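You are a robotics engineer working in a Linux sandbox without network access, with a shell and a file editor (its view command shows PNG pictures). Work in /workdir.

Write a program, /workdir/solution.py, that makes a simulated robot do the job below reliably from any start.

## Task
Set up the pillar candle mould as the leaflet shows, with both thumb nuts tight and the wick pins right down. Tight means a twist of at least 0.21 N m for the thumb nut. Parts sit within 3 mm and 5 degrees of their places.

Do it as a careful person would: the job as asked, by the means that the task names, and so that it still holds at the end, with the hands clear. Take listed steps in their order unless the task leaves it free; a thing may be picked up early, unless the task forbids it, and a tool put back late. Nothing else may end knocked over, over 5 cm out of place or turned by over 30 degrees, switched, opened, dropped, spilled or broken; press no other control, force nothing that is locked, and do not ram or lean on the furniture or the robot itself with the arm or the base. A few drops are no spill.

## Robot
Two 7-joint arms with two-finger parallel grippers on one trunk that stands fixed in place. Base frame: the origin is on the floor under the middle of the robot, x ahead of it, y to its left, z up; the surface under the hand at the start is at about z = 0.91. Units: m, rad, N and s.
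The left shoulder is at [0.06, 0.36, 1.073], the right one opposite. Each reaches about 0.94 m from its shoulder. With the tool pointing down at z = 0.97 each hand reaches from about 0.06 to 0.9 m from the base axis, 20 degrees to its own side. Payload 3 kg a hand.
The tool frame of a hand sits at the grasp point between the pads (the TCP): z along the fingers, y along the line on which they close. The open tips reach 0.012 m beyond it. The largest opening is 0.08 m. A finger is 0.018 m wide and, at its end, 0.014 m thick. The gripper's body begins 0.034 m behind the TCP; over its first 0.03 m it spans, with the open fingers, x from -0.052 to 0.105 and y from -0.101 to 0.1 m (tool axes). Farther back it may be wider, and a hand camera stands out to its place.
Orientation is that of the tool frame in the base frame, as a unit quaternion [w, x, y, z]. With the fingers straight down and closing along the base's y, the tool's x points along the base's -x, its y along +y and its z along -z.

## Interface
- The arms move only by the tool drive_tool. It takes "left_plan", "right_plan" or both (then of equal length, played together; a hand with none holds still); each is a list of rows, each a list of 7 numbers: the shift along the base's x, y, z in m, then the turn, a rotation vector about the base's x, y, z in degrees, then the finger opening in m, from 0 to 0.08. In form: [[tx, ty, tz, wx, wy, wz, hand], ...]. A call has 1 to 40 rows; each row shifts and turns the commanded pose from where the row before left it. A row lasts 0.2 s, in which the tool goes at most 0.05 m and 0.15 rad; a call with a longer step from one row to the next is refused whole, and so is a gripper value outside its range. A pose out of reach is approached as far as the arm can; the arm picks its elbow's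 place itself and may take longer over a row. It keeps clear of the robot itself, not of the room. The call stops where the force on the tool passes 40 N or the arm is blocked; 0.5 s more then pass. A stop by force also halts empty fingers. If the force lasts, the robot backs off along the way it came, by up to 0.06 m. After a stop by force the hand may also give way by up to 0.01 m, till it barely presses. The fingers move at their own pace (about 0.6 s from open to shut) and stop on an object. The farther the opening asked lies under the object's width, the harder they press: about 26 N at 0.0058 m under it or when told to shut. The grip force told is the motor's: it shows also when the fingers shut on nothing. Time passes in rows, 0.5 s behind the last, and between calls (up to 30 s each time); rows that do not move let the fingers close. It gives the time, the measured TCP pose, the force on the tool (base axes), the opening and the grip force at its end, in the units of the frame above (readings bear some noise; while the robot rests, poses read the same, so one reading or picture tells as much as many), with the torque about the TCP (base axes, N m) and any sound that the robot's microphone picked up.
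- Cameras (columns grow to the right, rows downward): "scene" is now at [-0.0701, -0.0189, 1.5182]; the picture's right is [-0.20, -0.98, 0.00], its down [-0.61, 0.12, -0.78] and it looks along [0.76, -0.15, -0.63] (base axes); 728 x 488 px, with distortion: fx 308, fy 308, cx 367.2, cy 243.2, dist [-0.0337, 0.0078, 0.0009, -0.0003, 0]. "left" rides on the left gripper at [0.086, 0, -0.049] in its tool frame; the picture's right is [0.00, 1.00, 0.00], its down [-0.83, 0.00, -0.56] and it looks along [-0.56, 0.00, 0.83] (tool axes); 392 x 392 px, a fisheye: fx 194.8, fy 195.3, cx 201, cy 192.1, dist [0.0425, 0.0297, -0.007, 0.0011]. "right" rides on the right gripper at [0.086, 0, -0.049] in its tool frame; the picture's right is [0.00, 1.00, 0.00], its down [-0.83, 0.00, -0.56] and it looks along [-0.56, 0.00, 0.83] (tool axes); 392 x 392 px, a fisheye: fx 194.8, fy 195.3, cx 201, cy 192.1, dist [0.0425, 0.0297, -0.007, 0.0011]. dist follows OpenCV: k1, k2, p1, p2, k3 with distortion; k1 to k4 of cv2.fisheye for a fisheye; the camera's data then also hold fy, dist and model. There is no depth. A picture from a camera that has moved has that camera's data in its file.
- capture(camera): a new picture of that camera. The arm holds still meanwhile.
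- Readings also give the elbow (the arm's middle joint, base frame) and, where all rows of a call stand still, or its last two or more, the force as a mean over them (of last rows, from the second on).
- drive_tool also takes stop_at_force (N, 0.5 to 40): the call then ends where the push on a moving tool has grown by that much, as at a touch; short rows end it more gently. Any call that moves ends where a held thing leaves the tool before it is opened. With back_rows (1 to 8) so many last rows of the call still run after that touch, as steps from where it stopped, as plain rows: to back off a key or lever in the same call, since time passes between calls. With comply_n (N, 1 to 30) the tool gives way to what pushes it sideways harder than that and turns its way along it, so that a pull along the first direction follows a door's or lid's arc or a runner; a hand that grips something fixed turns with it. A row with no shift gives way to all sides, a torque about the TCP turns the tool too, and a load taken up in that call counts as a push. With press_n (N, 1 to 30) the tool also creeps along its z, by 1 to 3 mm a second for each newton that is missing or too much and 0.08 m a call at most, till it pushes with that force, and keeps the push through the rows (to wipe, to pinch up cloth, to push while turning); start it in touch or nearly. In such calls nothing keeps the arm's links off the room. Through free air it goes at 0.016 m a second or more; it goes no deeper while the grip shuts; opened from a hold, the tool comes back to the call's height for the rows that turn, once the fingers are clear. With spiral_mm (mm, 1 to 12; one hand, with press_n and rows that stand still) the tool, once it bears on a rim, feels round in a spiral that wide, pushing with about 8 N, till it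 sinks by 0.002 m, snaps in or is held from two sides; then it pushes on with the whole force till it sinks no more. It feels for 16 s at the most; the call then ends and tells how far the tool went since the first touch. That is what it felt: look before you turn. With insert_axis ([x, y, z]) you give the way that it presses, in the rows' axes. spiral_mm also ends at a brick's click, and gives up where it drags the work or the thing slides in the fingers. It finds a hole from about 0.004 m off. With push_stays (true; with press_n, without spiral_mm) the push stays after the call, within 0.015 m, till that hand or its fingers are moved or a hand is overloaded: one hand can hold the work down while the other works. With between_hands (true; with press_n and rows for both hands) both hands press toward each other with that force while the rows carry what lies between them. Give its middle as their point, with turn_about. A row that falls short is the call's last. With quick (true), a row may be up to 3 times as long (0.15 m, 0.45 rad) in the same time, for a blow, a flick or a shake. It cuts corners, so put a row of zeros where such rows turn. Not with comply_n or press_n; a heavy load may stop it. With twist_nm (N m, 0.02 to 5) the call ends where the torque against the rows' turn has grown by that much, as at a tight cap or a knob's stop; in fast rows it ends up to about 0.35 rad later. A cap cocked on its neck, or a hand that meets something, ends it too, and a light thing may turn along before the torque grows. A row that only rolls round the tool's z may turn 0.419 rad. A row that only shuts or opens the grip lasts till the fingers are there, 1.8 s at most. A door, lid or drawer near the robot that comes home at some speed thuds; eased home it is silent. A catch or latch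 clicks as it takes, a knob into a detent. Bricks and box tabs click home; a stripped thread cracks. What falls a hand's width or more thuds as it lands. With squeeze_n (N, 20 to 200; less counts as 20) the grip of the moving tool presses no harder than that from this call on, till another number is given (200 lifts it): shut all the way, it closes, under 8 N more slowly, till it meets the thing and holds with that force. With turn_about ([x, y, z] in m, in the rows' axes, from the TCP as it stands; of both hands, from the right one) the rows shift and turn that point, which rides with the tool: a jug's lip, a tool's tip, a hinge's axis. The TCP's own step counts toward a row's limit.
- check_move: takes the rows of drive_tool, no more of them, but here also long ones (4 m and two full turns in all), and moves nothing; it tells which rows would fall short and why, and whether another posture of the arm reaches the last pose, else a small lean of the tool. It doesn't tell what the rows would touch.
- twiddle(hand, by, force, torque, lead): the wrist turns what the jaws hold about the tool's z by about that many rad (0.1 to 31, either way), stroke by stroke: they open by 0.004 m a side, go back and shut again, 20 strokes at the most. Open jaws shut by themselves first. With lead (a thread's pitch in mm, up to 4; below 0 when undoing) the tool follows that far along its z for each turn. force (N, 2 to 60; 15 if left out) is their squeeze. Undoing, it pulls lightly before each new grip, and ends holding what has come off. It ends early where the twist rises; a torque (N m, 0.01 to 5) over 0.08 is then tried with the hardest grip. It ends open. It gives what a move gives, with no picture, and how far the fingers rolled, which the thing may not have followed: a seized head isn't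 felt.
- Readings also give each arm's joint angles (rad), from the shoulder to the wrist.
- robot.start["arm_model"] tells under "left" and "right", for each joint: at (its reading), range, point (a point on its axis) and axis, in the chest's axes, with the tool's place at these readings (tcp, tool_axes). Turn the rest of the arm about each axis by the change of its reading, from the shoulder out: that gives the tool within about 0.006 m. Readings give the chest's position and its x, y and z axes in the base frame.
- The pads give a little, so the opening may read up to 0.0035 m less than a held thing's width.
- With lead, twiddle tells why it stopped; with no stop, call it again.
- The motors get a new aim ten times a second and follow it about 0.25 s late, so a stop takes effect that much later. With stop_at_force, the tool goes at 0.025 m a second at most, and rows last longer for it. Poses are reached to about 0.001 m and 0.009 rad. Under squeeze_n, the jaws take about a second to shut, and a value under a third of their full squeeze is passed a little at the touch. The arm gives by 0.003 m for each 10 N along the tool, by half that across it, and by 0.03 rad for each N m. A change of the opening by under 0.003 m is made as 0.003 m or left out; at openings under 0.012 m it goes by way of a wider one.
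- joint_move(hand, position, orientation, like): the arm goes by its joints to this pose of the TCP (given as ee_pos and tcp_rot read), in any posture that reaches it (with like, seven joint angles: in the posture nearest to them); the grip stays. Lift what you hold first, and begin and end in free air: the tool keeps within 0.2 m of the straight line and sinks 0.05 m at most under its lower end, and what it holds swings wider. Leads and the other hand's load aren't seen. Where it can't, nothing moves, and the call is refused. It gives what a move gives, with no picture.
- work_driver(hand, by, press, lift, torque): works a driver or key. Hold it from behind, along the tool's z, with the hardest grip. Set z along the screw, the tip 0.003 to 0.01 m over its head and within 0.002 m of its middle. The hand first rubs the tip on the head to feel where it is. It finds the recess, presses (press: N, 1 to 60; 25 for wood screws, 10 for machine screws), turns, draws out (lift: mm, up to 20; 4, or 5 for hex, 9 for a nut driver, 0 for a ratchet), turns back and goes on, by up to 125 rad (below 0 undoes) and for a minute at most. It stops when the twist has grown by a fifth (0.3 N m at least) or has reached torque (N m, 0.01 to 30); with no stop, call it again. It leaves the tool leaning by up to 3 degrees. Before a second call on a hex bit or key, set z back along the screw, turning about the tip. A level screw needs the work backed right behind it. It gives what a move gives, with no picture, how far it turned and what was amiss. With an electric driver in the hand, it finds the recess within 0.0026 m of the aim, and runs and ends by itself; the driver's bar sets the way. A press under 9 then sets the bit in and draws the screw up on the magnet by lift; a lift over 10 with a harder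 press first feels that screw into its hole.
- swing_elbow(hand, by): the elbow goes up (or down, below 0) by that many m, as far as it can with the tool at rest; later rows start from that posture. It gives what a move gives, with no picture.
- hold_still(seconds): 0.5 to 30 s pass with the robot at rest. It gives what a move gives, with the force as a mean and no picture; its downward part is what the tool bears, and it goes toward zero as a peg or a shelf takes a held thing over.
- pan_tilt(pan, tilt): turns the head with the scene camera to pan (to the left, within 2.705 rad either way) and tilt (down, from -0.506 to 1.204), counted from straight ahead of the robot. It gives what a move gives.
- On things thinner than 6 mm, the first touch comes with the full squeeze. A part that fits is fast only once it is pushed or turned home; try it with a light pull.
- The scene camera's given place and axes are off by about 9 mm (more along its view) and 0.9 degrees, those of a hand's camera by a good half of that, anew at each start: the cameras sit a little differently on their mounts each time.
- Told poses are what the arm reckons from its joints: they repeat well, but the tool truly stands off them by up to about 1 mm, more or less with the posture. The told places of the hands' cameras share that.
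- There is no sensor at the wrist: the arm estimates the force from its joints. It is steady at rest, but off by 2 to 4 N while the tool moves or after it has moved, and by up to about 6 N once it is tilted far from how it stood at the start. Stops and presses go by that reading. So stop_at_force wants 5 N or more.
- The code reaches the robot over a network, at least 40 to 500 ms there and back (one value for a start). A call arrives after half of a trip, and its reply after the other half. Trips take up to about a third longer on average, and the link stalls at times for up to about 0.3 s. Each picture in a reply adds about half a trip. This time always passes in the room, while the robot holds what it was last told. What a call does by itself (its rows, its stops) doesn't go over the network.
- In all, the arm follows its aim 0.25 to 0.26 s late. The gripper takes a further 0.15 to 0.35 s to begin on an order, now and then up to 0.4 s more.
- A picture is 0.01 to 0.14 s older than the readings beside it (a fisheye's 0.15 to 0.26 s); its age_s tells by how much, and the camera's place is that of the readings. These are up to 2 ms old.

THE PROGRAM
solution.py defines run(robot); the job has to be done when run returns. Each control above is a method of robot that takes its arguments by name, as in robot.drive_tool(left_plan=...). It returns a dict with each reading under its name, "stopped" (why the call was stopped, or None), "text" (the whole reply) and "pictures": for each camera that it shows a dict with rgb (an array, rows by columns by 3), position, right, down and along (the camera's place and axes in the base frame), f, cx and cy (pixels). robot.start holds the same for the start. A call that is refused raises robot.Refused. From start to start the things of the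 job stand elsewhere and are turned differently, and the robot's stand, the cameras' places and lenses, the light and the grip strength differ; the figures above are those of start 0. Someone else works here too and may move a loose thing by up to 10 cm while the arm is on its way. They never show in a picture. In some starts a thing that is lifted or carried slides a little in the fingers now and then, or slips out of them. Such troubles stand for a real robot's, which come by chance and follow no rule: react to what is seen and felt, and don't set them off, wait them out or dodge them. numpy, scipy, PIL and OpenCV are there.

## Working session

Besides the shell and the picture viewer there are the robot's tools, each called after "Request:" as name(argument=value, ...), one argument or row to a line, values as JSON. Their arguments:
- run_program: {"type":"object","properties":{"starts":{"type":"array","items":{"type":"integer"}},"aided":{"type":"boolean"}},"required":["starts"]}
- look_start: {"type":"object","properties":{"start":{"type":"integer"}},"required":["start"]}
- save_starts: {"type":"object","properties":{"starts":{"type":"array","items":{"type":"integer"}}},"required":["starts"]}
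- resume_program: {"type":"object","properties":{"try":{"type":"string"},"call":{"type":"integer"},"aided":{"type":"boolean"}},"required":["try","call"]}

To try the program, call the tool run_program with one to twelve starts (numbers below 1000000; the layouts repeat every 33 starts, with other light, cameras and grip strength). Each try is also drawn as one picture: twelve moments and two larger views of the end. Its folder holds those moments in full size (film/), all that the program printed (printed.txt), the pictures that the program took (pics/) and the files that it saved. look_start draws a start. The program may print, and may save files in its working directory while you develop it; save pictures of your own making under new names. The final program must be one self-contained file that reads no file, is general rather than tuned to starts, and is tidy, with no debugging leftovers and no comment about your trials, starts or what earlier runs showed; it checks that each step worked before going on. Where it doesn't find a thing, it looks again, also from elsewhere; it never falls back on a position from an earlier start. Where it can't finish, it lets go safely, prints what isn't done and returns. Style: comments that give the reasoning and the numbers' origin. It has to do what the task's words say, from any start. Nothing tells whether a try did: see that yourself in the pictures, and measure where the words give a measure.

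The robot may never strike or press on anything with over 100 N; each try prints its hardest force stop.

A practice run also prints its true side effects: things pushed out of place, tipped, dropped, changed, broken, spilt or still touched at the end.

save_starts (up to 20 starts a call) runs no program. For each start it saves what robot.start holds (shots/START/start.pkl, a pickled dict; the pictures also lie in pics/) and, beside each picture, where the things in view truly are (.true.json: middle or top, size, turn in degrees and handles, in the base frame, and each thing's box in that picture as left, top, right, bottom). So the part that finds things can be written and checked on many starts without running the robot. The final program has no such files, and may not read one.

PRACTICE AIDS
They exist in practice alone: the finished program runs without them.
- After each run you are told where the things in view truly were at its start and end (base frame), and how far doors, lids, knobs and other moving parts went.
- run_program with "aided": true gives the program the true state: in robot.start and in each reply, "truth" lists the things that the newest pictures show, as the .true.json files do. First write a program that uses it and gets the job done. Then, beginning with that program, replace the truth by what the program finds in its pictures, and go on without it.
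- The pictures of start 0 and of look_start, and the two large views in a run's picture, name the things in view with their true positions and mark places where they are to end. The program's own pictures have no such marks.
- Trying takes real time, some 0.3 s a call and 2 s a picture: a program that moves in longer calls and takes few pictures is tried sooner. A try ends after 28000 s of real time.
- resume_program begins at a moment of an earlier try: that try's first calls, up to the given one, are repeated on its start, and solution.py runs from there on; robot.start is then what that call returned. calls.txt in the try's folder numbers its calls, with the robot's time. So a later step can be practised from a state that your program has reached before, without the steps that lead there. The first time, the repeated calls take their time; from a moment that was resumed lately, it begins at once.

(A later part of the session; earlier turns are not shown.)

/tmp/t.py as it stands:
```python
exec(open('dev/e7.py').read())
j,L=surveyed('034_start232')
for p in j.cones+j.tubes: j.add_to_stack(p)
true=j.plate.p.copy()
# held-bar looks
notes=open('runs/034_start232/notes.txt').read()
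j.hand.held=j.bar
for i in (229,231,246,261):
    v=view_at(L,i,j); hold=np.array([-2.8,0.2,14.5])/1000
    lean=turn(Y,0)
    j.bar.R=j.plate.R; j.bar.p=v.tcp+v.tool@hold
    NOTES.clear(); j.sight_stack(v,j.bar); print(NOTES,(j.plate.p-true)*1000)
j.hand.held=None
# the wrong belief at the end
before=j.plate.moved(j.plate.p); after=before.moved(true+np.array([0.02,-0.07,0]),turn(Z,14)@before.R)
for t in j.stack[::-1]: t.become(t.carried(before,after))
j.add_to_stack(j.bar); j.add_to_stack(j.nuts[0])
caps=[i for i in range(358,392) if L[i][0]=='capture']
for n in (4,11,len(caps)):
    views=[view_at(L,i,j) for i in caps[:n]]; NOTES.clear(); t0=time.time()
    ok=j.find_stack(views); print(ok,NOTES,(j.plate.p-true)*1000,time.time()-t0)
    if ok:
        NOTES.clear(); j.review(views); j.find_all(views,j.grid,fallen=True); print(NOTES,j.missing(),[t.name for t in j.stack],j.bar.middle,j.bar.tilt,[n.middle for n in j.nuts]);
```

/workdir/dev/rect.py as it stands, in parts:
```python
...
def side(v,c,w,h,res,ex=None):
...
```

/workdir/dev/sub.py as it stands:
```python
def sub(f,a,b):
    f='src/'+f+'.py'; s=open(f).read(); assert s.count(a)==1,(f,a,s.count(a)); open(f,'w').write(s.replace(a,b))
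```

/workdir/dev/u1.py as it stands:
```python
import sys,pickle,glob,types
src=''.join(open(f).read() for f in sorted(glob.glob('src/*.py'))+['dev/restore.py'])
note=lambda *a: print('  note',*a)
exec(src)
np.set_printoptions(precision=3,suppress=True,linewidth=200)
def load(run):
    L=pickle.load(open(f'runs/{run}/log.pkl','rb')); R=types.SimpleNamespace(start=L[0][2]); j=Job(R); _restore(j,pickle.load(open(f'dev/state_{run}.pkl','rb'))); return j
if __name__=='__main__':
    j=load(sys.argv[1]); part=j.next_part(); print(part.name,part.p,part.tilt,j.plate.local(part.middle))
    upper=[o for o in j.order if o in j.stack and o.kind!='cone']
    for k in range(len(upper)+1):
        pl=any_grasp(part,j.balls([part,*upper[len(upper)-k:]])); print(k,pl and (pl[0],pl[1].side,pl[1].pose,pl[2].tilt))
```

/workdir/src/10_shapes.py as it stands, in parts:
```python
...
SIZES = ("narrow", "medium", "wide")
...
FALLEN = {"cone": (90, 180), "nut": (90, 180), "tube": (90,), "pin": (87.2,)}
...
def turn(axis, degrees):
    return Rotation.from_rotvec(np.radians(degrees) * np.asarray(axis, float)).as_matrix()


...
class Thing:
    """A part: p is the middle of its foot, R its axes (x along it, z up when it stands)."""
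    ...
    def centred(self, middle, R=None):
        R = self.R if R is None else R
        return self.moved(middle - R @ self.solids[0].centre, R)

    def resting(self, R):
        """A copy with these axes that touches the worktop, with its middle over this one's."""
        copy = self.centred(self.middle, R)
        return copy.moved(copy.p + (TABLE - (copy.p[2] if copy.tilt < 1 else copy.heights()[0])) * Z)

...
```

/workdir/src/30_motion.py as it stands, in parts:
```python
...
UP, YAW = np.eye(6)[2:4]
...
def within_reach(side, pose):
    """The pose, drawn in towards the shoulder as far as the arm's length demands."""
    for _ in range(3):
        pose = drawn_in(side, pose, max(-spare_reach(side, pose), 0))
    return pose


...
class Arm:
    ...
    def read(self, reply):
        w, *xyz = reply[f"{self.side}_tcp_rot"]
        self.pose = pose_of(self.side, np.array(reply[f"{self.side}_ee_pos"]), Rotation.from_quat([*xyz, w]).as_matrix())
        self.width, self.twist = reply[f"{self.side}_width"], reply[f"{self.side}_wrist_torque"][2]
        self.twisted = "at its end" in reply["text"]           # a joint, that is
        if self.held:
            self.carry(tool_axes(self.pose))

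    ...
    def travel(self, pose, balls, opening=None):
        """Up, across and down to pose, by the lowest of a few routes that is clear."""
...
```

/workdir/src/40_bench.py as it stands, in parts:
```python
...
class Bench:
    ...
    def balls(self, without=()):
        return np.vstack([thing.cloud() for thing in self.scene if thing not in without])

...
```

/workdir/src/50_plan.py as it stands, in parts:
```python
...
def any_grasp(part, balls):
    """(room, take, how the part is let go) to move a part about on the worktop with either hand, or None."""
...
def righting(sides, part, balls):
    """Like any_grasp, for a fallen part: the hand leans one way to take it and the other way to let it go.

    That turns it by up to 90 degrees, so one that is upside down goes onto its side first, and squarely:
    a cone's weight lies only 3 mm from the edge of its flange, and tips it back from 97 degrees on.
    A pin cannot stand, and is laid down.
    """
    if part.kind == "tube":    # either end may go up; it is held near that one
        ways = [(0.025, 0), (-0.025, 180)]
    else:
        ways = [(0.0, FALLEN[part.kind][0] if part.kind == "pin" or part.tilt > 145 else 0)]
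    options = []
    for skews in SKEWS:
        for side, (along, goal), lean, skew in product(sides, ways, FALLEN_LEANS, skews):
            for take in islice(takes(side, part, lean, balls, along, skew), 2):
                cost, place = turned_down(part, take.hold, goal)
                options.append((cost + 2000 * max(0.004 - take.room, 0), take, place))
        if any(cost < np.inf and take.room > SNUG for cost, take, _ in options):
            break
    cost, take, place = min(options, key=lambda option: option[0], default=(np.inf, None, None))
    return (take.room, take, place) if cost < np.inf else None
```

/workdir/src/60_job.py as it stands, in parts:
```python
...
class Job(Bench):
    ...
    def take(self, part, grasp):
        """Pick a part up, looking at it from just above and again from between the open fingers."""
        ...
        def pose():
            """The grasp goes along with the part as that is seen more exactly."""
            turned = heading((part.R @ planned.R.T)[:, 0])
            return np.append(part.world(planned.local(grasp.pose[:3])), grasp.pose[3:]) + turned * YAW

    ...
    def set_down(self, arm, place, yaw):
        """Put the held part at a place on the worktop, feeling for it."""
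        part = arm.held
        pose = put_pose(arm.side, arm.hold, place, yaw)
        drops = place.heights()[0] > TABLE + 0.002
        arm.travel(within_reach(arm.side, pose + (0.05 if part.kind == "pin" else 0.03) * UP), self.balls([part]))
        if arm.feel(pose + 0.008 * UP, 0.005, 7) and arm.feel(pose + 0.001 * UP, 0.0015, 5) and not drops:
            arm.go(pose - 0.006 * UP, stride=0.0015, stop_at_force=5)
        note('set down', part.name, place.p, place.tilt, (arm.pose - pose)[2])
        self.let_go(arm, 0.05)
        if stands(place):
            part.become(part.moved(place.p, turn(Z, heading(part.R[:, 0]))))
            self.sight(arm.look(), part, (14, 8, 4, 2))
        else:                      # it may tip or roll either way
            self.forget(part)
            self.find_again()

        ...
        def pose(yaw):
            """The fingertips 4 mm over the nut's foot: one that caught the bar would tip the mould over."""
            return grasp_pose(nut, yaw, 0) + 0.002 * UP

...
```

```bash
cd /workdir && cat src/40_bench.py; ls; ls -d */050_start292 050_start292 2>/dev/null; cat dev/poses.py
```

```text
# ---------------------------------------------------------------------------------------------
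# Knowing where everything is
# ---------------------------------------------------------------------------------------------
# Viewpoints 0.26 m over the worktop.  They face all ways, which shows up the cameras' offsets.
LOOKOUTS = {"left": [(0.58, 0.10, 1.18, -110, 10, 0), (0.70, 0.10, 1.17, -195, 30, 0)],
            "right": [(0.60, -0.42, 1.18, 0, 0, 0), (0.63, -0.20, 1.18, 5, 0, 0), (0.58, 0.0, 1.18, 20, 0, 0),
                      (0.62, 0.0, 1.17, 120, 15, 0), (0.68, 0.0, 1.17, 205, 30, 0), (0.74, -0.20, 1.17, 190, 30, 0),
                      (0.72, -0.42, 1.17, 175, 30, 0)]}
MORE_LOOKOUTS = [(0.55, -0.50, 1.14, 90, 25, 0), (0.72, -0.45, 1.14, 90, 20, 0), (0.55, -0.25, 1.14, 90, 25, 0),
                 (0.70, -0.18, 1.14, -60, 20, 0), (0.55, 0.0, 1.14, -60, 25, 0), (0.68, 0.02, 1.14, -60, 20, 0)]
# The left hand waits high up and ahead: drawn back, its elbow would swing out towards the wall.
PARK = {"left": np.array([0.46, 0.34, 1.42, -40, 0, 0.0]), "right": np.array([0.36, -0.42, 1.24, 40, 0, 0.0])}
FOUND = 0.66                                       # a look-alike has at most half to two thirds of a part's outline
SEEN = 0.5                                         # a part is where it was thought if this share of it shows
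GONE = 0.3                                         # chance alone finds up to this share


def motions_of(thing):
    return SLIDE_AND_TURN if thing.has_heading else SLIDE


def refined(views, thing, scene, reaches=(6, 4, 2.5, 2), motions=None):
    """A copy of a thing, fitted to the views amid the rest of the scene."""
    copy, lying_pin = thing.moved(thing.p), thing.kind == "pin" and thing.tilt > 80 and motions is None
    motions = SLIDE if lying_pin else motions_of(thing) if motions is None else motions
    fit(views, [([copy], motions)], [other for other in scene if other is not thing] + [copy], reaches)
    if lying_pin:
        turn_to_shaft(views, copy, 12)
    return copy


def joint_support(things):
    return sum(thing.support * thing.sighted for thing in things) / max(sum(thing.sighted for thing in things), 1)


def doubt(thing):
    """The share of its outline that was not found, plus what chance may have done for a short outline."""
    return 1 - thing.support + 1 / np.sqrt(thing.sighted + 1)


def settle_on(wanted, options, known):
    """Let wanted things become the best of the options that show well and are no other thing; give those."""
    found = []
    for option in sorted(options, key=doubt):
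        thing = next((t for t in wanted if t.size == option.size and t not in found), None)
        alike = found + [other for other in known if other.kind == option.kind]
        if thing and option.support > FOUND and all(np.linalg.norm(option.middle - other.middle) > 0.02 for other in alike):
            thing.become(option)
            found.append(thing)
    note('identify', wanted[0].name, ' '.join(f'{o.support:.2f}/{o.sighted:.0f}t{o.tilt:.0f}' + '*' * any(o.p is t.p for t in found) for o in sorted(options, key=doubt)[:len(wanted) + 3]))
    return found


def resting_options(views, wanted, grid, known, tilts):
    """Fitted guesses at the wanted things (all of one colour), resting on the worktop at these tilts."""
    guesses = [thing.resting(np.eye(3)) for thing in wanted if 0 in tilts]     # it may have dropped straight down
    for tilt in tilts:
        pattern = wanted[len(wanted) // 2].resting(turn(X, tilt))
        for _, guess in seek(views, pattern, grid, known, 2 * len(wanted) + 1):
            if guess.kind == "tube":               # told apart by their width alone
                guesses += [tube.centred(guess.middle).resting(guess.R) for tube in wanted]
            elif guess.kind == "pin":
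                turn_to_shaft(views, guess, 180)
                guesses.append(guess)
            else:                                  # the two ends of the plate differ, and those of a lying part
                guesses += [guess.centred(guess.middle, turn(Z, yaw) @ guess.R)
                            for yaw in ((0, 180) if guess.kind == "plate" or tilt == 90 else (0,))]
    return [refined(views, guess, known, (7, 4, 2.5, 2)) for guess in guesses]


def perched_options(views, part, grid, known, rivals):
    """Fitted guesses at a part that rests on other things, at any height and tilt, away from its rivals."""
    spots = [spot for height in np.arange(0.008, 0.15, 0.012)
             for spot in seek(views, part.centred(np.array([0, 0, TABLE + height]), np.eye(3)), grid, rivals, 2)]
    tilts = (25, 50, 90, 135) if part.solids[0].round else (15,)
    turns = [np.eye(3), turn(X, 180)] + [turn(turn(Z, yaw) @ X, tilt) for tilt in tilts for yaw in range(0, 360, 45)]
    options = [refined(views, guess.centred(guess.middle, R @ guess.R), known, (9, 6, 4), ANY_MOTION)
               for _, guess in sorted(spots, key=lambda spot: -spot[0])[:4] for R in turns]
    options = [refined(views, option, known, (4, 2.5, 2, 2), ANY_MOTION) for option in sorted(options, key=doubt)[:12]]
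    return [option for option in options if option.heights()[0] > TABLE - 0.004]


class Bench:
    """The arms, and all that is known of the things on the worktop."""

    def __init__(self, robot):
        self.arms = {side: Arm(robot, side) for side in SHOULDER}
        self.hand = self.arms["right"]             # the one that assembles
        self.busy = self.hand                      # the one that moved last
        self.plate, self.bar, self.holder, self.leaflet = (Thing(kind) for kind in ("plate", "bar", "holder", "leaflet"))
        self.cones, self.tubes = ([Thing(kind, size) for size in SIZES] for kind in ("cone", "tube"))
        self.nuts, self.pins = [Thing("nut") for _ in STUD_AT], [Thing("pin") for _ in SIZES]
        self.order = self.cones + self.tubes + [self.bar] + self.nuts + self.pins      # the leaflet's
        for parts, height in ((self.cones, CONE_SEAT), (self.tubes, TUBE_SEAT), (self.pins, PIN_SEAT)):
            for part, size in zip(parts, SIZES):
                part.seat = np.array([POCKET_AT[size], 0, height])
        self.bar.seat = np.array([0, 0, BAR_SEAT])
        for nut, x in zip(self.nuts, STUD_AT):
            nut.seat = np.array([x, 0, NUT_SEAT + THREAD])
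        self.scene = []                            # everything whose place is known
        self.stack = [self.plate]                  # the plate and what has been put on it
        self.grid = Map()

    def balls(self, without=()):
        return np.vstack([thing.cloud() for thing in self.scene if thing not in without])

    def loose(self):
        return [part for part in self.order if part in self.scene and part not in self.stack and part.kind != "pin"]

    def seated(self, part):
        return part.moved(self.plate.world(part.seat), self.plate.R)

    def add_to_stack(self, part):
        part.become(self.seated(part))
        self.stack.append(part)
        if part.kind in ("cone", "pin"):           # it hides the rim of its hole
            (self.plate if part.kind == "cone" else self.bar).rims.pop(part.seat[0], None)

    def forget(self, thing):
        self.scene = [other for other in self.scene if other is not thing]
        self.stack = [other for other in self.stack if other is not thing or other is self.plate]

    def park(self, arm):
        if np.linalg.norm((arm.aim - PARK[arm.side])[:3]) > 0.02:
            arm.travel(PARK[arm.side], self.balls([arm.held]))

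    def use(self, arm):
        """The arms take turns over the worktop."""
        if arm is not self.busy:
            self.park(self.busy)
            self.busy = arm

    @staticmethod
    def tour(arm, poses):
        """Pictures from poses that lie so high that nothing needs to be known of the things."""
        views = []
        for pose in poses:
            arm.go(np.array(pose, float), rest=2, opening=0.08)
            views.append(arm.look())
        return views

    def look_from(self, arm, poses):
        """Pictures from the poses, raised as far as the things demand and drawn in as far as the arm does."""
        self.use(arm)
        views, balls = [], self.balls()
        for wish in np.array(poses, float):
            for pose in (within_reach(arm.side, wish + rise * UP) for rise in (0, 0.03, 0.06, 0.1, 0.14)):
                if clearance(arm.side, pose, HAND_BODY + finger_boxes(0.08), balls) > 0.015:
                    arm.travel(pose, balls, 0.08)
                    views.append(arm.look())
                    break
        return views

    def look_round(self, point, height):
        """Four pictures of a place from all round, by the right hand if it reaches: the left arm would have to cross it."""
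        point = np.append(point[:2], height)
        arm = self.arms["right" if point[1] < 0 or np.linalg.norm((point - SHOULDER["right"])[:2]) < 0.835 else "left"]
        return self.look_from(arm, [(*point, middle_yaw(arm.side, point) + yaw, lean, 0)
                                    for yaw, lean in ((135, 20), (55, 10), (-25, -10), (-115, 15))])

    def survey(self):
        """Find every thing, and with them the true seats of both hand cameras."""
        left, right = self.arms["left"], self.arms["right"]
        mounts = [left.mount, right.mount]
        views = [View(arm.robot.start["pictures"][arm.side], arm.pose[:3], arm.width, arm.mount) for arm in (left, right)]
        views += self.tour(left, LOOKOUTS["left"])
        left.go(PARK["left"])
        views += self.tour(right, LOOKOUTS["right"])
        marks = []
        for thing in self.cones + [self.bar, self.holder]:     # bold colours show even through a cm of error
            marks += [guess for score, guess in seek(views, thing, self.grid, marks) if score > 0.4]
        fit(views, [([mark], motions_of(mark)) for mark in marks], marks, (14, 10, 7, 5, 3, 2), mounts)
        self.grid.find_top(views)
        self.find_all(views, self.grid)
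        if self.missing():
            views += self.tour(right, MORE_LOOKOUTS)
            self.find_all(views, self.grid)
        if self.missing():
            raise GiveUp(f"I cannot find the {self.missing()}")
        views += self.look_round(self.plate.p, OVERHEAD + 0.015)                       # it takes every part
        parts = [thing for thing in self.scene if thing is not self.leaflet]
        fit(views, [([thing], motions_of(thing)) for thing in parts], self.scene, (4, 3, 2, 2), mounts)
        note('mounts', left.mount, right.mount)

    def missing(self):
        things = [self.leaflet, self.holder, self.plate] + self.order
        return ", ".join(thing.name for thing in things if thing not in self.scene)

    def find_all(self, views, grid, fallen=False):
        """Add to the scene whatever is missing from it and shows in the views."""
        if self.leaflet not in self.scene and (leaflet := find_leaflet(views)):
            self.leaflet.become(leaflet)
            self.scene.append(self.leaflet)
        for things in [[cone] for cone in self.cones] + [[self.bar], [self.holder], [self.plate], self.nuts, self.tubes, self.pins]:
            if wanted := [thing for thing in things if thing not in self.scene]:
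                kind = things[0].kind
                tilts = (0,) * (kind != "pin") + FALLEN.get(kind, ()) * fallen
                options = resting_options(views, wanted, grid, self.scene, tilts)
                if kind == "pin" and self.holder in self.scene:
                    pins = [Thing("pin", None, self.holder.world(foot), self.holder.R @ turn(Z, 90)) for foot in PINS_IN_HOLDER]
                    options += [refined(views, pin, self.scene) for pin in pins]
                self.scene += settle_on(wanted, options, self.scene)
            for part in things:
                if fallen and part in self.order and part not in self.scene:
                    self.find_perched(views, grid, part)

    def find_perched(self, views, grid, part):
        """A part that is not on the worktop may have fallen onto its own seat, or else onto the other things."""
        seat = self.seated(part)
        on_seat = refined(views, seat, self.scene, (3, 2, 2), SLIDE)
        rivals = [thing for thing in self.scene if thing not in self.stack or thing.kind == part.kind]
        options = perched_options(views, part, grid, self.scene, rivals) + [refined(views, seat, self.scene, motions=ANY_MOTION)]
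        self.scene += settle_on([part], [option for option in options if option.sighted > 50], self.scene)
        # A fit that is free to tilt always does a little better than the truth.
        enough = max(SEEN, part.support - 0.15) if part in self.scene else SEEN
        note('seat?', part.name, on_seat.support, on_seat.sighted, (on_seat.p - seat.p) * 1000, enough)
        if on_seat.support > enough and on_seat.sighted > 50 and np.linalg.norm(on_seat.p - seat.p) < 0.002:
            self.scene += [part] * (part not in self.scene)
            self.add_to_stack(part)
        elif part in self.scene and part.kind == "nut":        # so stubby an outline says little of the tilt
            known = [thing for thing in self.scene if thing is not part]
            flats = [part.resting(turn(X, tilt)) for tilt in (0, 180)]
            on_plate = min((refined(views, flat.moved(flat.p + PLATE_HEIGHT * Z), known) for flat in flats), key=doubt)
            if on_plate.support > enough:
                part.become(on_plate)

    def find_again(self):
        """Look about, first round the hand and then everywhere, for whatever is not where it was thought."""
        views, stack_found = [], False
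        for poses in (None, LOOKOUTS["right"], MORE_LOOKOUTS):
            views += self.look_from(self.hand, poses) if poses else self.look_round(self.busy.pose, 1.13)
            if stack_found := self.find_stack(views):
                self.review(views)
                unknown = [part for part in self.order if part not in self.scene]
                self.find_all(views, self.grid, fallen=True)
                for part in unknown:
                    views += self.look_closer(part) if part in self.scene else []
                if not self.missing():
                    return
        raise GiveUp(f"I cannot find the {self.missing() if stack_found else 'plate'}")

    def look_closer(self, part):
        """How a part lies, and whether it is that part at all, shows only from close by.  Gives the pictures."""
        views = self.look_round(part.middle, part.heights()[1] + 0.04)
        as_thought, (x, y, _) = refined(views, part, self.scene), part.middle
        self.forget(part)
        self.find_all(views, Map((x - 0.15, x + 0.15, y - 0.15, y + 0.15)), fallen=True)
        note('closer', part.name, as_thought.support, as_thought.sighted, part.middle, part.tilt)
        if part not in self.scene and as_thought.support > (GONE + SEEN) / 2:
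            part.become(as_thought)
            self.scene.append(part)
        elif part in self.scene and part not in self.stack:
            part.become(min(part, as_thought, key=doubt))
        return views

    def review(self, views):
        """Forget the things that the views should show but do not, and correct the places of the loose ones."""
        for thing in self.order[::-1] + [self.holder]:         # from the top of the stack down
            if thing not in self.scene or self.is_pinned(thing):
                continue
            on_seat = thing in self.stack
            copy = refined(views, thing, self.scene, (4, 2.5, 2), LIFT if on_seat else None)
            if copy.sighted > 30 and copy.support < (GONE if on_seat else SEEN):
                note('gone', thing.name, copy.support, copy.sighted)
                self.forget(thing)
            elif copy.support > FOUND and copy.sighted > 50 and not on_seat:
                thing.become(copy)

    def is_pinned(self, thing):
        """A part that a later one holds in place can only move with the whole stack."""
        later = {"cone": "tube", "tube": "bar", "bar": "nut"}.get(thing.kind)
        return thing in self.stack and any(other.kind == later and other.size in (None, thing.size) for other in self.stack)

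    def fitted_stack(self, views, copies, leaders, reaches, motions=SLIDE_AND_TURN):
        """Fit copies of the stack's parts as one body, going by the leaders; give them and their support."""
        others = [thing for thing in self.scene if thing not in self.stack]
        leaders = [copies[self.stack.index(leader)] for leader in leaders]
        before = leaders[0].moved(leaders[0].p)
        fit(views, [(leaders, motions)], others + copies, reaches)
        # Seen in a row, the clear tubes blur into one another; the plate and the bar show all the same.
        solid = [copy for copy in leaders if copy.kind not in ("cone", "tube")]
        support = max(joint_support(leaders), joint_support(solid) * (sum(copy.sighted for copy in solid) > 30))
        return [copy if copy in leaders else copy.carried(before, leaders[0]) for copy in copies], support

    def stack_guesses(self, views):
        """Lists of (part, a guess at it) to go by: the plate where it was, then the bold parts where they show."""
        yield [(self.plate, self.plate)]
        for anchor in [thing for thing in (self.bar, self.cones[0], self.plate) if thing in self.stack]:
            guesses = [guess.centred(guess.middle, turn(Z, yaw) @ guess.R) for _, guess in seek(views, anchor, self.grid, [], 2)
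                       for yaw in ((0, 180) if anchor.has_heading else range(-48, 49, 8))]
            yield [(anchor, guess) for guess in guesses if guess.R[:, 0] @ anchor.R[:, 0] >= 0]

    def find_stack(self, views):
        """Find the plate with all that is on it.  False if it should show and does not."""
        for attempt, guesses in enumerate(self.stack_guesses(views)):
            # If the bar has not led to it, the bar may have come off, and with it all that came later.
            leaders = [thing for thing in self.stack if attempt < 2 or thing.kind in ("plate", "cone", "tube")]
            fits = [self.fitted_stack(views, [thing.carried(*guess) for thing in self.stack], leaders, (9, 6, 4, 2.5, 2))
                    for guess in guesses]
            copies, support = max(fits, key=lambda result: result[1])
            note('find stack', support, (copies[0].p - self.plate.p) * 1000, heading((copies[0].R @ self.plate.R.T)[:, 0]))
            if support > SEEN:
                for thing, copy in zip(self.stack, copies):
                    thing.become(copy)
                return True
            if not attempt and sum(copy.sighted for copy in copies) < 30:              # it is out of sight
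                return True
        return False

    def sight_stack(self, view, part):
        """Bring the stack's place up to date for work on a part.  Seen from the hand's present posture, the arm's errors cancel."""
        leaders = [self.bar] if part.kind == "pin" else self.stack             # a pin has to meet the bar, and that has play
        # The bar in the hand hides all but the plate's long sides, which say nothing of a shift along them.
        motions = np.array([[*self.plate.R[:, 1], 0, 0, 0], [0, 0, 0, *Z]]) if self.hand.held is self.bar else SLIDE_AND_TURN
        for reaches in ((6, 4, 2.5, 2), (20, 12, 7, 4, 2)):
            copies, support = self.fitted_stack([view], [thing.moved(thing.p) for thing in self.stack], leaders, reaches, motions)
            note('stack', (copies[0].p - self.plate.p)[:2] * 1000, heading((copies[0].R @ self.plate.R.T)[:, 0]), support, sum(c.sighted for c in copies))
            if support > (0.45 if np.linalg.norm(copies[0].p - self.plate.p) > 0.002 else GONE):
                for thing, copy in zip(self.stack, copies):
                    thing.become(copy)
                return
        if sum(copy.sighted for copy in copies) > 30:
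            raise Mishap("the plate is not where it was")

    def free_places(self, part, pattern):
        """Copies of the pattern on bare worktop, for a part: first those that are far from all else and easy to reach."""
        others = [thing for thing in self.scene if thing is not part]
        taken = np.zeros_like(self.grid.top)
        for thing in others:
            cells = np.round((thing.cloud()[:, :2] - self.grid.xy[0, 0]) / CELL).astype(np.int32)
            cv2.fillConvexPoly(taken, cv2.convexHull(cells), 1)
        gap = CELL * cv2.distanceTransform(1 - taken, cv2.DIST_L2, 5)
        gap = np.minimum(gap, self.grid.distance(self.plate) - 0.03)               # the hand has to work there
        # No further right or back than the things have shown the worktop to be flat; 1 cm in from its edges.
        flat = self.grid.top & (self.grid.xy[..., 1] > min(thing.p[1] for thing in others)) & (self.grid.xy[..., 0] < self.leaflet.p[0] - 0.02)
        gap = np.minimum(gap, 3 * (CELL * cv2.distanceTransform(flat.astype(np.uint8), cv2.DIST_L2, 5) - 0.01))
        spots, options = self.grid.xy[::8, ::8].reshape(-1, 2), []
        for yaw in range(0, 1 if not pattern.has_heading else 360 if pattern.kind == "pin" else 180, 15):
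            skin = pattern.centred(np.zeros(3), turn(Z, yaw) @ pattern.R).cloud()[::3, :2]
            least = sample(gap.astype(np.float32), (spots[:, None] + skin - self.grid.xy[0, 0]) / CELL).min(1)
            far = np.linalg.norm(spots - SHOULDER["right"][:2], axis=1)
            merit = np.minimum(least, 0.05) - 0.3 * np.maximum(far - 0.72, 0) - 0.03 * np.linalg.norm(spots - part.p[:2], axis=1)
            options += [(m, spot, yaw) for m, spot, room in zip(merit, spots, least) if room > 0.008]
        return (pattern.centred(np.append(spot, pattern.middle[2]), turn(Z, yaw) @ pattern.R)
                for _, spot, yaw in sorted(options, key=lambda option: -option[0]))
bak
dev
pics
runs
shots
solution.py
src
start0
view
runs/050_start292
import sys,glob,json; A=sys.argv[1:]; __name__='x'; exec(open('dev/u1.py').read())
run='runs/'+A[0]; calls=[l.split() for l in open(run+'/calls.txt')]
caps=[c for c in calls if c[3]=='capture']; files=sorted(glob.glob(run+'/pics/*.json'),key=lambda f:int(f.split('/')[-1].split('_')[0]))[3:]
assert len(caps)==len(files),(len(caps),len(files))
out=[]
for c,f in zip(caps,files):
    if int(A[1])<=int(c[0])<=int(A[2]):
        d=json.load(open(f)); side=f.split('_')[-1][:-5]; tool=np.array([d['right'],d['down'],d['along']]).T@CAMERA_AXES.T
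        u,_,vt=np.linalg.svd(tool); tool=u@vt; p=pose_of(side,np.array(d['position'])-tool@CAMERA_PLACE,tool)
        out.append(f"{c[0]}@{float(c[1]):.0f}{side[0]}({p[0]*1000:.0f},{p[1]*1000:.0f},{p[2]*1000:.0f}|{p[3]:.0f},{p[4]:.0f},{p[5]:.0f})")
print(' '.join(out))
```

```bash
cd /workdir && export OMP_NUM_THREADS=1; sed -n '438,462p' runs/050_start292/calls.txt | cut -c1-220; cat runs/050_start292/printed.txt | head -40; python3 dev/poses.py 050_start292 380 510
```

```text
438 772.8 s drive_tool
439 772.9 s capture
440 778.0 s drive_tool
441 782.4 s drive_tool
442 788.8 s drive_tool
443 788.8 s capture
444 789.6 s drive_tool
445 791.8 s drive_tool
446 793.0 s drive_tool
447 794.1 s drive_tool
448 795.3 s drive_tool
449 796.5 s drive_tool
450 798.6 s drive_tool
451 798.7 s capture
452 799.7 s drive_tool
453 801.9 s drive_tool
454 806.4 s drive_tool
455 811.0 s drive_tool
456 813.0 s drive_tool
457 814.9 s drive_tool
458 816.3 s drive_tool
459 817.8 s drive_tool
460 819.8 s drive_tool
461 821.6 s drive_tool
462 826.7 s drive_tool
Trying again: the nut slipped out of the fingers.
Trying again: the nut slipped out of the fingers.
Trying again: the hand did not get where it was sent.
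Trying again: the hand did not get where it was sent.
Trying again: the hand did not get where it was sent.
Trying again: the nut slipped out of the fingers.
Trying again: the hand was stopped on its way up.
Trying again: the hand did not get where it was sent.
Trying again: the hand did not get where it was sent.
Trying again: the hand did not get where it was sent.
Trying again: the hand did not get where it was sent.
Trying again: the hand did not get where it was sent.
Trying again: the hand did not get where it was sent.
Trying again: the hand did not get where it was sent.
Trying again: the hand did not get where it was sent.
Trying again: the hand did not get where it was sent.
Trying again: the hand did not get where it was sent.
Trying again: the hand did not get where it was sent.
Trying again: the hand did not get where it was sent.
Trying again: the nut is not where it was.
Stopping: too much keeps going wrong.
Not done: nut, pin, pin, pin, tightening the nuts
386@661r(533,-352,1128|181,20,0) 388@665r(532,-352,1129|101,10,-0) 390@668r(533,-352,1129|21,-10,-0) 392@672r(533,-352,1128|-69,15,0) 395@683r(536,-352,963|181,20,-0) 398@690r(536,-351,964|101,10,0) 401@696r(536,-351,964|21,-10,0) 404@703r(535,-351,963|-69,15,0) 407@712r(536,-351,953|46,0,-0) 410@715r(535,-351,923|46,-0,-0) 416@722r(535,-350,922|46,-0,-0) 421@731r(535,-350,1129|181,20,0) 423@734r(535,-350,1128|101,10,-0) 425@738r(535,-350,1128|21,-10,0) 427@742r(535,-350,1129|-69,15,-0) 430@753r(487,-340,965|182,20,0) 433@759r(488,-341,964|103,10,-0) 436@766r(489,-341,964|23,-10,-0) 439@773r(489,-340,963|-68,15,-0) 443@789l(488,-338,954|-99,-30,-0) 451@799l(489,-335,926|-100,-30,0) 464@832r(489,-334,1128|184,20,0) 466@836r(489,-334,1128|103,10,0) 468@840r(489,-333,1128|24,-10,-0) 470@844r(489,-335,1128|-66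,15,-0) 473@855r(489,-341,963|182,20,-0) 476@861r(490,-340,963|103,10,-0) 479@868r(489,-340,964|23,-10,-0) 482@874r(489,-340,964|-67,15,0) 485@885r(489,-340,1128|182,20,-0) 487@889r(490,-339,1130|103,10,0) 489@892r(489,-340,1128|23,-10,-0) 491@896r(489,-340,1128|-68,15,0) 494@910l(490,-338,954|-99,-30,0) 499@916l(489,-337,926|-99,-30,0)
```

```bash
cd /workdir && cat > solution.py <<'EOF'
def run(robot):
    s = robot.start
    print(s["text"][:1800])
EOF
echo ok
```

```text
ok
```

Request:
resume_program(
  try="050_start292",
  call=454,
  aided=true,
)

```text
start 292: the program ran to its end; ended at 806 s after 0 calls; force stops 0; side effects: mould nut is still touched; picture: runs/052_start292/film.png
truly, at the start (base frame, m): mould plate middle [0.688, -0.187, 0.978], turned -91.0 degrees; red silicone cone middle [0.84, 0.161, 0.922], turned 42.0 degrees; narrow mould tube middle [0.857, 0.079, 0.95], turned 106.0 degrees; yellow silicone cone middle [0.794, -0.055, 0.922], turned 169.0 degrees; medium mould tube middle [0.544, 0.115, 0.95], turned -114.0 degrees; blue silicone cone middle [0.551, 0.012, 0.922], turned -72.0 degrees; wide mould tube middle [0.671, 0.062, 0.95], turned 130.0 degrees; clamp bar middle [0.554, -0.177, 0.916], turned -102.0 degrees; wick pin middle [0.693, -0.418, 0.977], turned -17.0 degrees; wick pin middle [0.679, -0.465, 0.977], turned -17.0 degrees; wick pin middle [0.666, -0.506, 0.977], turned -17.0 degrees; thumb nut middle [0.551, -0.36, 0.917], turned -18.0 degrees; thumb nut middle [0.581, -0.483, 0.917], turned -77.0 degrees; pin holder middle [0.679, -0.464, 0.932], turned -107.0 degrees
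truly, at the end (base frame, m): mould plate middle [0.688, -0.187, 0.978], turned -91.0 degrees; red silicone cone middle [0.689, -0.122, 0.934], turned -165.0 degrees; narrow mould tube middle [0.689, -0.122, 0.976], turned 85.0 degrees; yellow silicone cone middle [0.688, -0.187, 0.934], turned 14.0 degrees; medium mould tube middle [0.688, -0.187, 0.976], turned -143.0 degrees; blue silicone cone middle [0.687, -0.251, 0.934], turned -87.0 degrees; wide mould tube middle [0.687, -0.251, 0.976], turned 82.0 degrees; clamp bar middle [0.688, -0.187, 1.022], turned -91.0 degrees; wick pin middle [0.693, -0.418, 0.977], turned -17.0 degrees; wick pin middle [0.679, -0.465, 0.977], turned -17.0 degrees; wick pin middle [0.666, -0.506, 0.977], turned -17.0 degrees; thumb nut middle [0.469, -0.286, 1.089], turned 135.0 degrees; thumb nut middle [0.689, -0.081, 1.043], turned -29.0 degrees; pin holder middle [0.679, -0.464, 0.932], turned -107.0 degrees
truly, parts that move: sink unit cupboard door turns from 0 (shut) to 94 (open) degrees: 0 at the start, 0 to 0 on the way, 0 at the end
t: 806.4
left_ee_pos: [0.4661, -0.2879, 1.1001]
left_tcp_rot: [-0.046, 0.949, 0.253, 0.182]
left_force: [0.9, 0.5, -0.3]
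left_wrist_torque: [-0.06, 0.39, 0.05]
left_width: 0.0286
left_grasp_force: 27.2
left_joint angles: [0.881, 0.902, 0.557, 0.723, -0.799, 1.658, -1.401]
left_elbow: [0.212, 0.107, 1.214]
left hand out of reach, approached as far as the arm can: row 11 (row 11: the arm would meet the other arm; short by 0.01 m and 0.122 rad)
right_ee_pos: [0.3599, -0.4207, 1.2395]
right_tcp_rot: [-0.001, -0.341, 0.94, 0.0]
right_force: [-0.7, -1.9, -1.1]
right_wrist_torque: [0.35, 0.03, 0.14]
right_width: 0.08
right_grasp_force: 0.0
right_joint angles: [-0.675, -0.831, 0.293, 2.321, 0.215, 1.628, -1.157]
right_elbow: [-0.0659, -0.2291, 1.344]
left joints allow a turn about the tool's z of: [2.269, 0.0]
chest position: [-0.0, 0.0, 1.0729]
chest axes: [[1.0, 0.0, 0.0], [0.0, 1.0, 0.0], [0.0, 0.0, 1.0]]
head pan, tilt: [-0.178, 0.675]
```

```bash
cd /workdir && cp bak/final_050.py solution.py && ls runs/052_start292 runs/052_start292/film; cat dev/x3.py; cat dev/build.sh; cat dev/fault.py
```

```text
runs/052_start292:
calls.txt
film
film.png
printed.txt
solution.py

runs/052_start292/film:
00_0s.png
01_26s.png
02_76s.png
03_111s.png
04_141s.png
05_187s.png
06_247s.png
07_319s.png
08_398s.png
09_495s.png
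10_653s.png
11_806s.png

# ---- practice only: turn parts upside down first, then go on as usual ----
_td, _ag, _survey = turned_down, any_grasp, Job.survey
def _flip_survey(s):
    global turned_down, any_grasp
    _survey(s)
    rng = np.random.default_rng(int(_REC.start['pictures']['left']['rgb'].sum()))
    near = [c for c in s.cones if np.linalg.norm(c.p - SHOULDER['right']) < 0.8] or s.cones
    parts = [near[rng.integers(len(near))], s.nuts[rng.integers(2)]]
    for part in parts:
        for k in range(4):
            if part.tilt > 170: break
            turned_down = lambda part, hold, goal: _td(part, hold, 90 if part.tilt < 25 else 180)
            any_grasp = lambda part, balls: righting(['right', 'left'], part, balls)
            try: s.ferry(part)
            except Mishap as m:
                note('MISHAP', m); s.forget(m.lost); s.put_back(); s.find_again()
            note('FLIP', part.name, part.tilt, part.middle)
        turned_down, any_grasp = _td, _ag
        tilts = [round(part.tilt)]
        for k in range(5):
            if stands(part): break
            try: s.ferry(part)
            except Mishap as m:
                note('MISHAP', m); s.forget(m.lost); s.put_back(); s.find_again()
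            tilts.append(round(part.tilt))
        print(part.name, 'tilts', tilts)
    raise GiveUp('practice over')
Job.survey = _flip_survey
#!/bin/bash
# build.sh            practice build;  build.sh "KINDS=..;DROPS=..;SKIP_CLAMP=..;LAST=0" with drops
cd /workdir
if [ -z "$1" ]; then cat src/*.py dev/wrap.py > solution.py; else (cat src/*.py dev/wrap.py; echo "$1"; cat dev/fault.py) > solution.py; fi
python3 -c "import solution"

# ---- practice only: let go of parts in mid-carry, to exercise the recovery ----
_JOB = []
_init = Job.__init__
def _job_init(s, robot):
    _init(s, robot); _JOB.append(s)
    s.rng = np.random.default_rng(int(robot.start['pictures']['left']['rgb'].sum()))
    pool = [p for p in s.order if p.kind in KINDS]
    s.to_drop = [pool[k] for k in s.rng.choice(len(pool), min(DROPS, len(pool)), replace=False)]
    if LAST: s.order_end = LAST
Job.__init__ = _job_init
if SKIP_CLAMP:
    def _clamp(s): s.twists = [1, 1]
    Job.clamp = _clamp
_fit_part = Job.fit_part
def _fp(s, part):
    if s.order.index(part) > max(s.order.index(p) for p in s.dropped + s.to_drop): raise GiveUp('practice over')
    _fit_part(s, part)
Job.dropped = []
Job.fit_part = _fp
_getattr = _Rec.__getattr__
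def _faulty(s, name):
    call = _getattr(s, name)
    def drive(**kw):
        job = _JOB[0]; arm = job.busy; key = arm.side + '_plan'; rows = kw.get(key, [])
        if arm.held in job.to_drop and len(rows) > 4 and len(kw) == 1 and (job.rng.random() < 0.4 or abs(np.sum(rows, 0)[:2]).max() > 0.03):
            part = arm.held; job.to_drop.remove(part); job.dropped = job.dropped + [part]
            k = int(job.rng.integers(1, max(len(rows) - 4, 2)))
            call(**{key: rows[:k] + [r[:6] + [min(part.width + 0.012, 0.08)] for r in rows[k:k + 4]]})
            reply = dict(call(**{key: [[0] * 7] * 2}))
            reply['stopped'] = 'the held thing left the tool'; reply['text'] += reply['stopped']
            note('DROP', part.name, k, len(rows), np.array(reply[arm.side + '_ee_pos']))
            return reply
        return call(**kw)
    return drive if name == 'drive_tool' else call
_Rec.__getattr__ = _faulty
```

View /workdir/runs/052_start292/film.png

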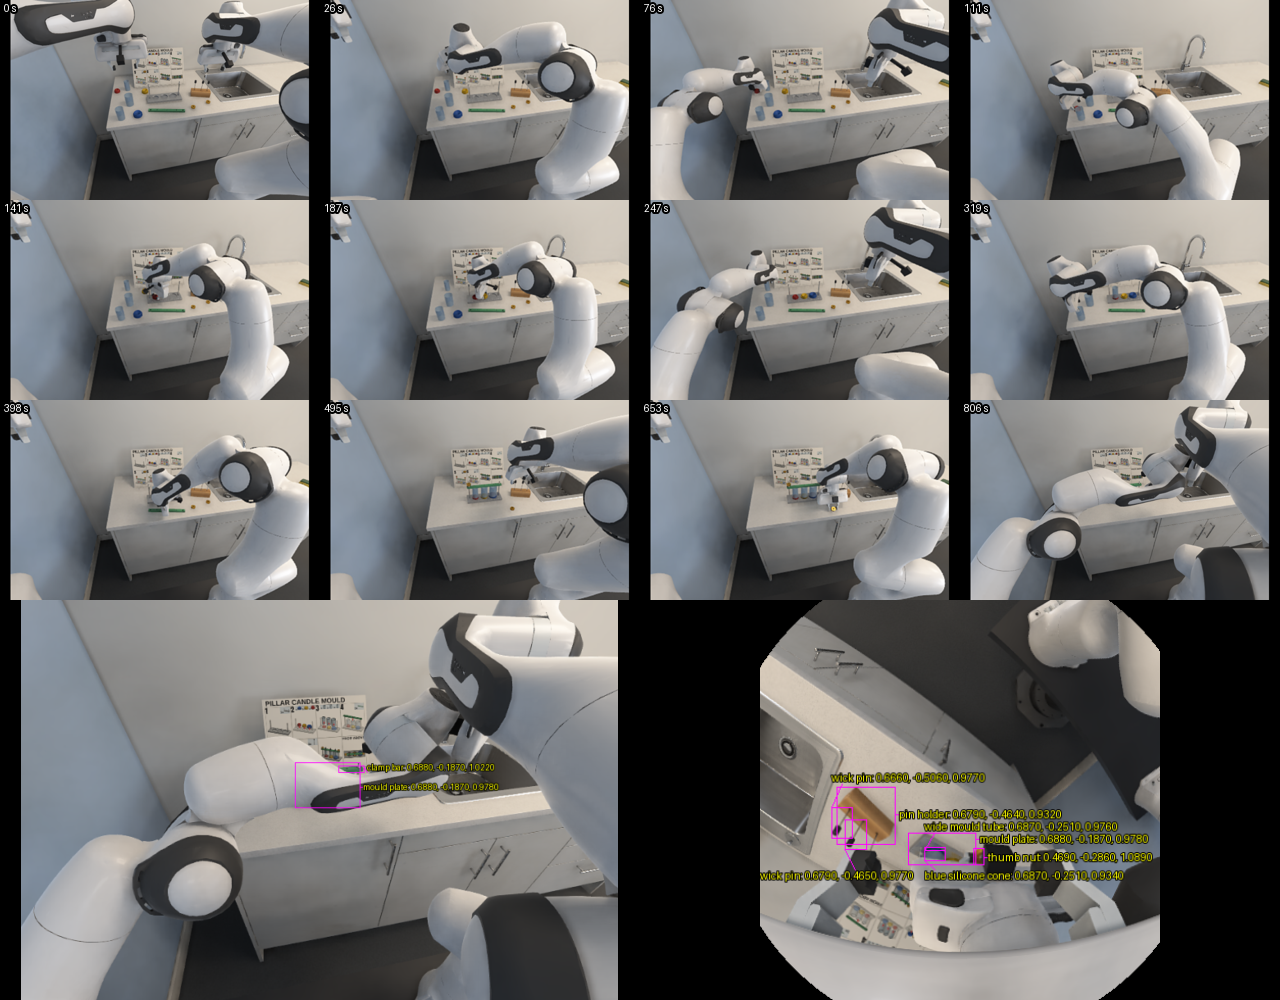

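```bash
cd /workdir && grep -n "failed" src/10_shapes.py; python3 - <<'EOF'
exec(open('dev/sub.py').read())
sub('40_bench', '''# The left hand waits high up and ahead: drawn back, its elbow would swing out towards the wall.
PARK = {"left": np.array([0.46, 0.34, 1.42, -40, 0, 0.0]), "right": np.array([0.36, -0.42, 1.24, 40, 0, 0.0])}''',
'''# The left hand waits high up and ahead: drawn back, its elbow would swing out towards the wall.
# The right one waits beyond the left one's reach, which ends near y = -0.4; each hand spans 0.1 either way.
PARK = {"left": np.array([0.46, 0.34, 1.42, -40, 0, 0.0]), "right": np.array([0.38, -0.64, 1.24, 20, 0, 0.0])}''')
sub('50_plan', '''    A pin cannot stand, and is laid down.
    """''', '''    A pin cannot stand, and is laid down.  The farther hand has to reach across the mould, which costs 5 degrees.
    """''')
sub('50_plan', '''options.append((cost + 2000 * max(0.004 - take.room, 0), take, place))''',
 '''options.append((cost + 2000 * max(0.004 - take.room, 0) + 5 * sides.index(side), take, place))''')
sub('60_job', '''        arm.travel(within_reach(arm.side, pose + (0.05 if part.kind == "pin" else 0.03) * UP), self.balls([part]))
''', '''        part.failed.append(pose)                   # until the hand is over it
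        arm.travel(within_reach(arm.side, pose + (0.05 if part.kind == "pin" else 0.03) * UP), self.balls([part]))
        part.failed.pop()
''')
EOF
diff <(cat bak/src_050/*.py) <(cat src/*.py); cat dev/wrap.py | head -40; ls shots | head -50 | tr '\n' ' '
```

```text
145:        self.failed = []           # poses in which the hand did not get hold of it, or did not get it to its seat
152:        copy.rims, copy.failed = self.rims, self.failed
858c858,859
< PARK = {"left": np.array([0.46, 0.34, 1.42, -40, 0, 0.0]), "right": np.array([0.36, -0.42, 1.24, 40, 0, 0.0])}
---
> # The right one waits beyond the left one's reach, which ends near y = -0.4; each hand spans 0.1 either way.
> PARK = {"left": np.array([0.46, 0.34, 1.42, -40, 0, 0.0]), "right": np.array([0.38, -0.64, 1.24, 20, 0, 0.0])}
1404c1405
<     A pin cannot stand, and is laid down.
---
>     A pin cannot stand, and is laid down.  The farther hand has to reach across the mould, which costs 5 degrees.
1415c1416
<                 options.append((cost + 2000 * max(0.004 - take.room, 0), take, place))
---
>                 options.append((cost + 2000 * max(0.004 - take.room, 0) + 5 * sides.index(side), take, place))
1537a1539
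>         part.failed.append(pose)                   # until the hand is over it
1538a1541
>         part.failed.pop()


# ---- practice wrapper (not part of the final program) ----
import pickle, time, traceback
_run = run
class _Rec:
    def __init__(s, robot): s.r = robot; s.start = robot.start; s.Refused = robot.Refused; s.log = [('start', {}, robot.start)]; s.t = 0; s.truth = robot.start.get('truth', [])
    def __getattr__(s, name):
        def call(**kw):
            o = getattr(s.r, name)(**kw); s.log.append((name, kw, o)); s.t = o.get('t', s.t)
            if name == 'capture': s.truth = o.get('truth', [])
            if o.get('stopped') or 'out of reach' in o.get('text', ''): note('stop', str(o.get('stopped'))[:60], 'REACH' if 'out of reach' in o['text'] else '')
            return o
        return call
_REC = None; _NOTES = []
def note(*a):
    _NOTES.append(f'{_REC.t:6.1f} #{len(_REC.log)-1} ' + ' '.join(np.array2string(x, precision=4, suppress_small=True, separator=',').replace(' ', '') if isinstance(x, np.ndarray) else f'{x:.4g}' if isinstance(x, float) else str(x) for x in a))
def run(robot):
    global _REC
    _REC = _Rec(robot)
    try: _run(_REC)
    except Exception: note(traceback.format_exc()); print(traceback.format_exc()[-600:])
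    finally:
        if type(robot).__name__ != 'Fake':
            pickle.dump(_REC.log, open('log.pkl', 'wb')); open('notes.txt', 'w').write('\n'.join(_NOTES) + '\n')
0 1 10 11 12 13 14 15 16 17 18 19 2 20 21 22 23 24 25 26 27 28 29 3 30 31 32 4 5 6 7 8 9 
```

```bash
cd /workdir && export OMP_NUM_THREADS=1 && sed -i 's/# poses in which the hand did not get hold of it, or did not get it to its seat/# poses in which the hand did not get hold of it, or did not get it to its place/' src/10_shapes.py && for v in bak/src_050 src; do cat $v/*.py > /tmp/t.py; cat >> /tmp/t.py <<'EOF'
def note(*a): pass
far = np.array([[2., 2, 1, 0.001]])
for kind, size in (("nut", None), ("cone", SIZES[0])):
  out = []
  for xy in ((0.489, -0.338), (0.55, -0.25), (0.6, -0.1), (0.55, 0.1), (0.8, 0.1)):
    for tilt in (180, FALLEN[kind][0]):
        t = Thing(kind, size); t = t.centred(np.array([*xy, 0.92])).resting(turn(X, tilt))
        plan = any_grasp(t, far)
        out.append(plan and f"{plan[1].side[0]}{plan[1].pose[4]:.0f}>{plan[2].tilt:.0f}")
  print(kind, out)
EOF
python3 /tmp/t.py; done; (cat src/*.py dev/wrap.py dev/x3.py) > solution.py; python3 -c "import solution"
```

```text
nut ['l-30>98', 'r50>7', 'l-30>98', 'r-35>7', 'l-30>98', 'r-35>7', 'r-30>97', 'l50>7', 'l-30>98', 'l0>40']
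cone ['r-35>90', 'r50>7', 'r-35>90', 'r-35>7', 'r-35>90', 'r-35>7', 'r-35>90', 'l50>7', 'r-35>90', 'l0>37']
nut ['r-30>97', 'r50>7', 'r-30>98', 'r-35>7', 'r-30>97', 'r-35>7', 'l-30>98', 'l50>7', 'l-30>98', 'l0>40']
cone ['r-35>90', 'r50>7', 'r-35>90', 'r-35>7', 'r-35>90', 'r-35>7', 'l-35>90', 'l50>7', 'l-35>90', 'l0>37']
```

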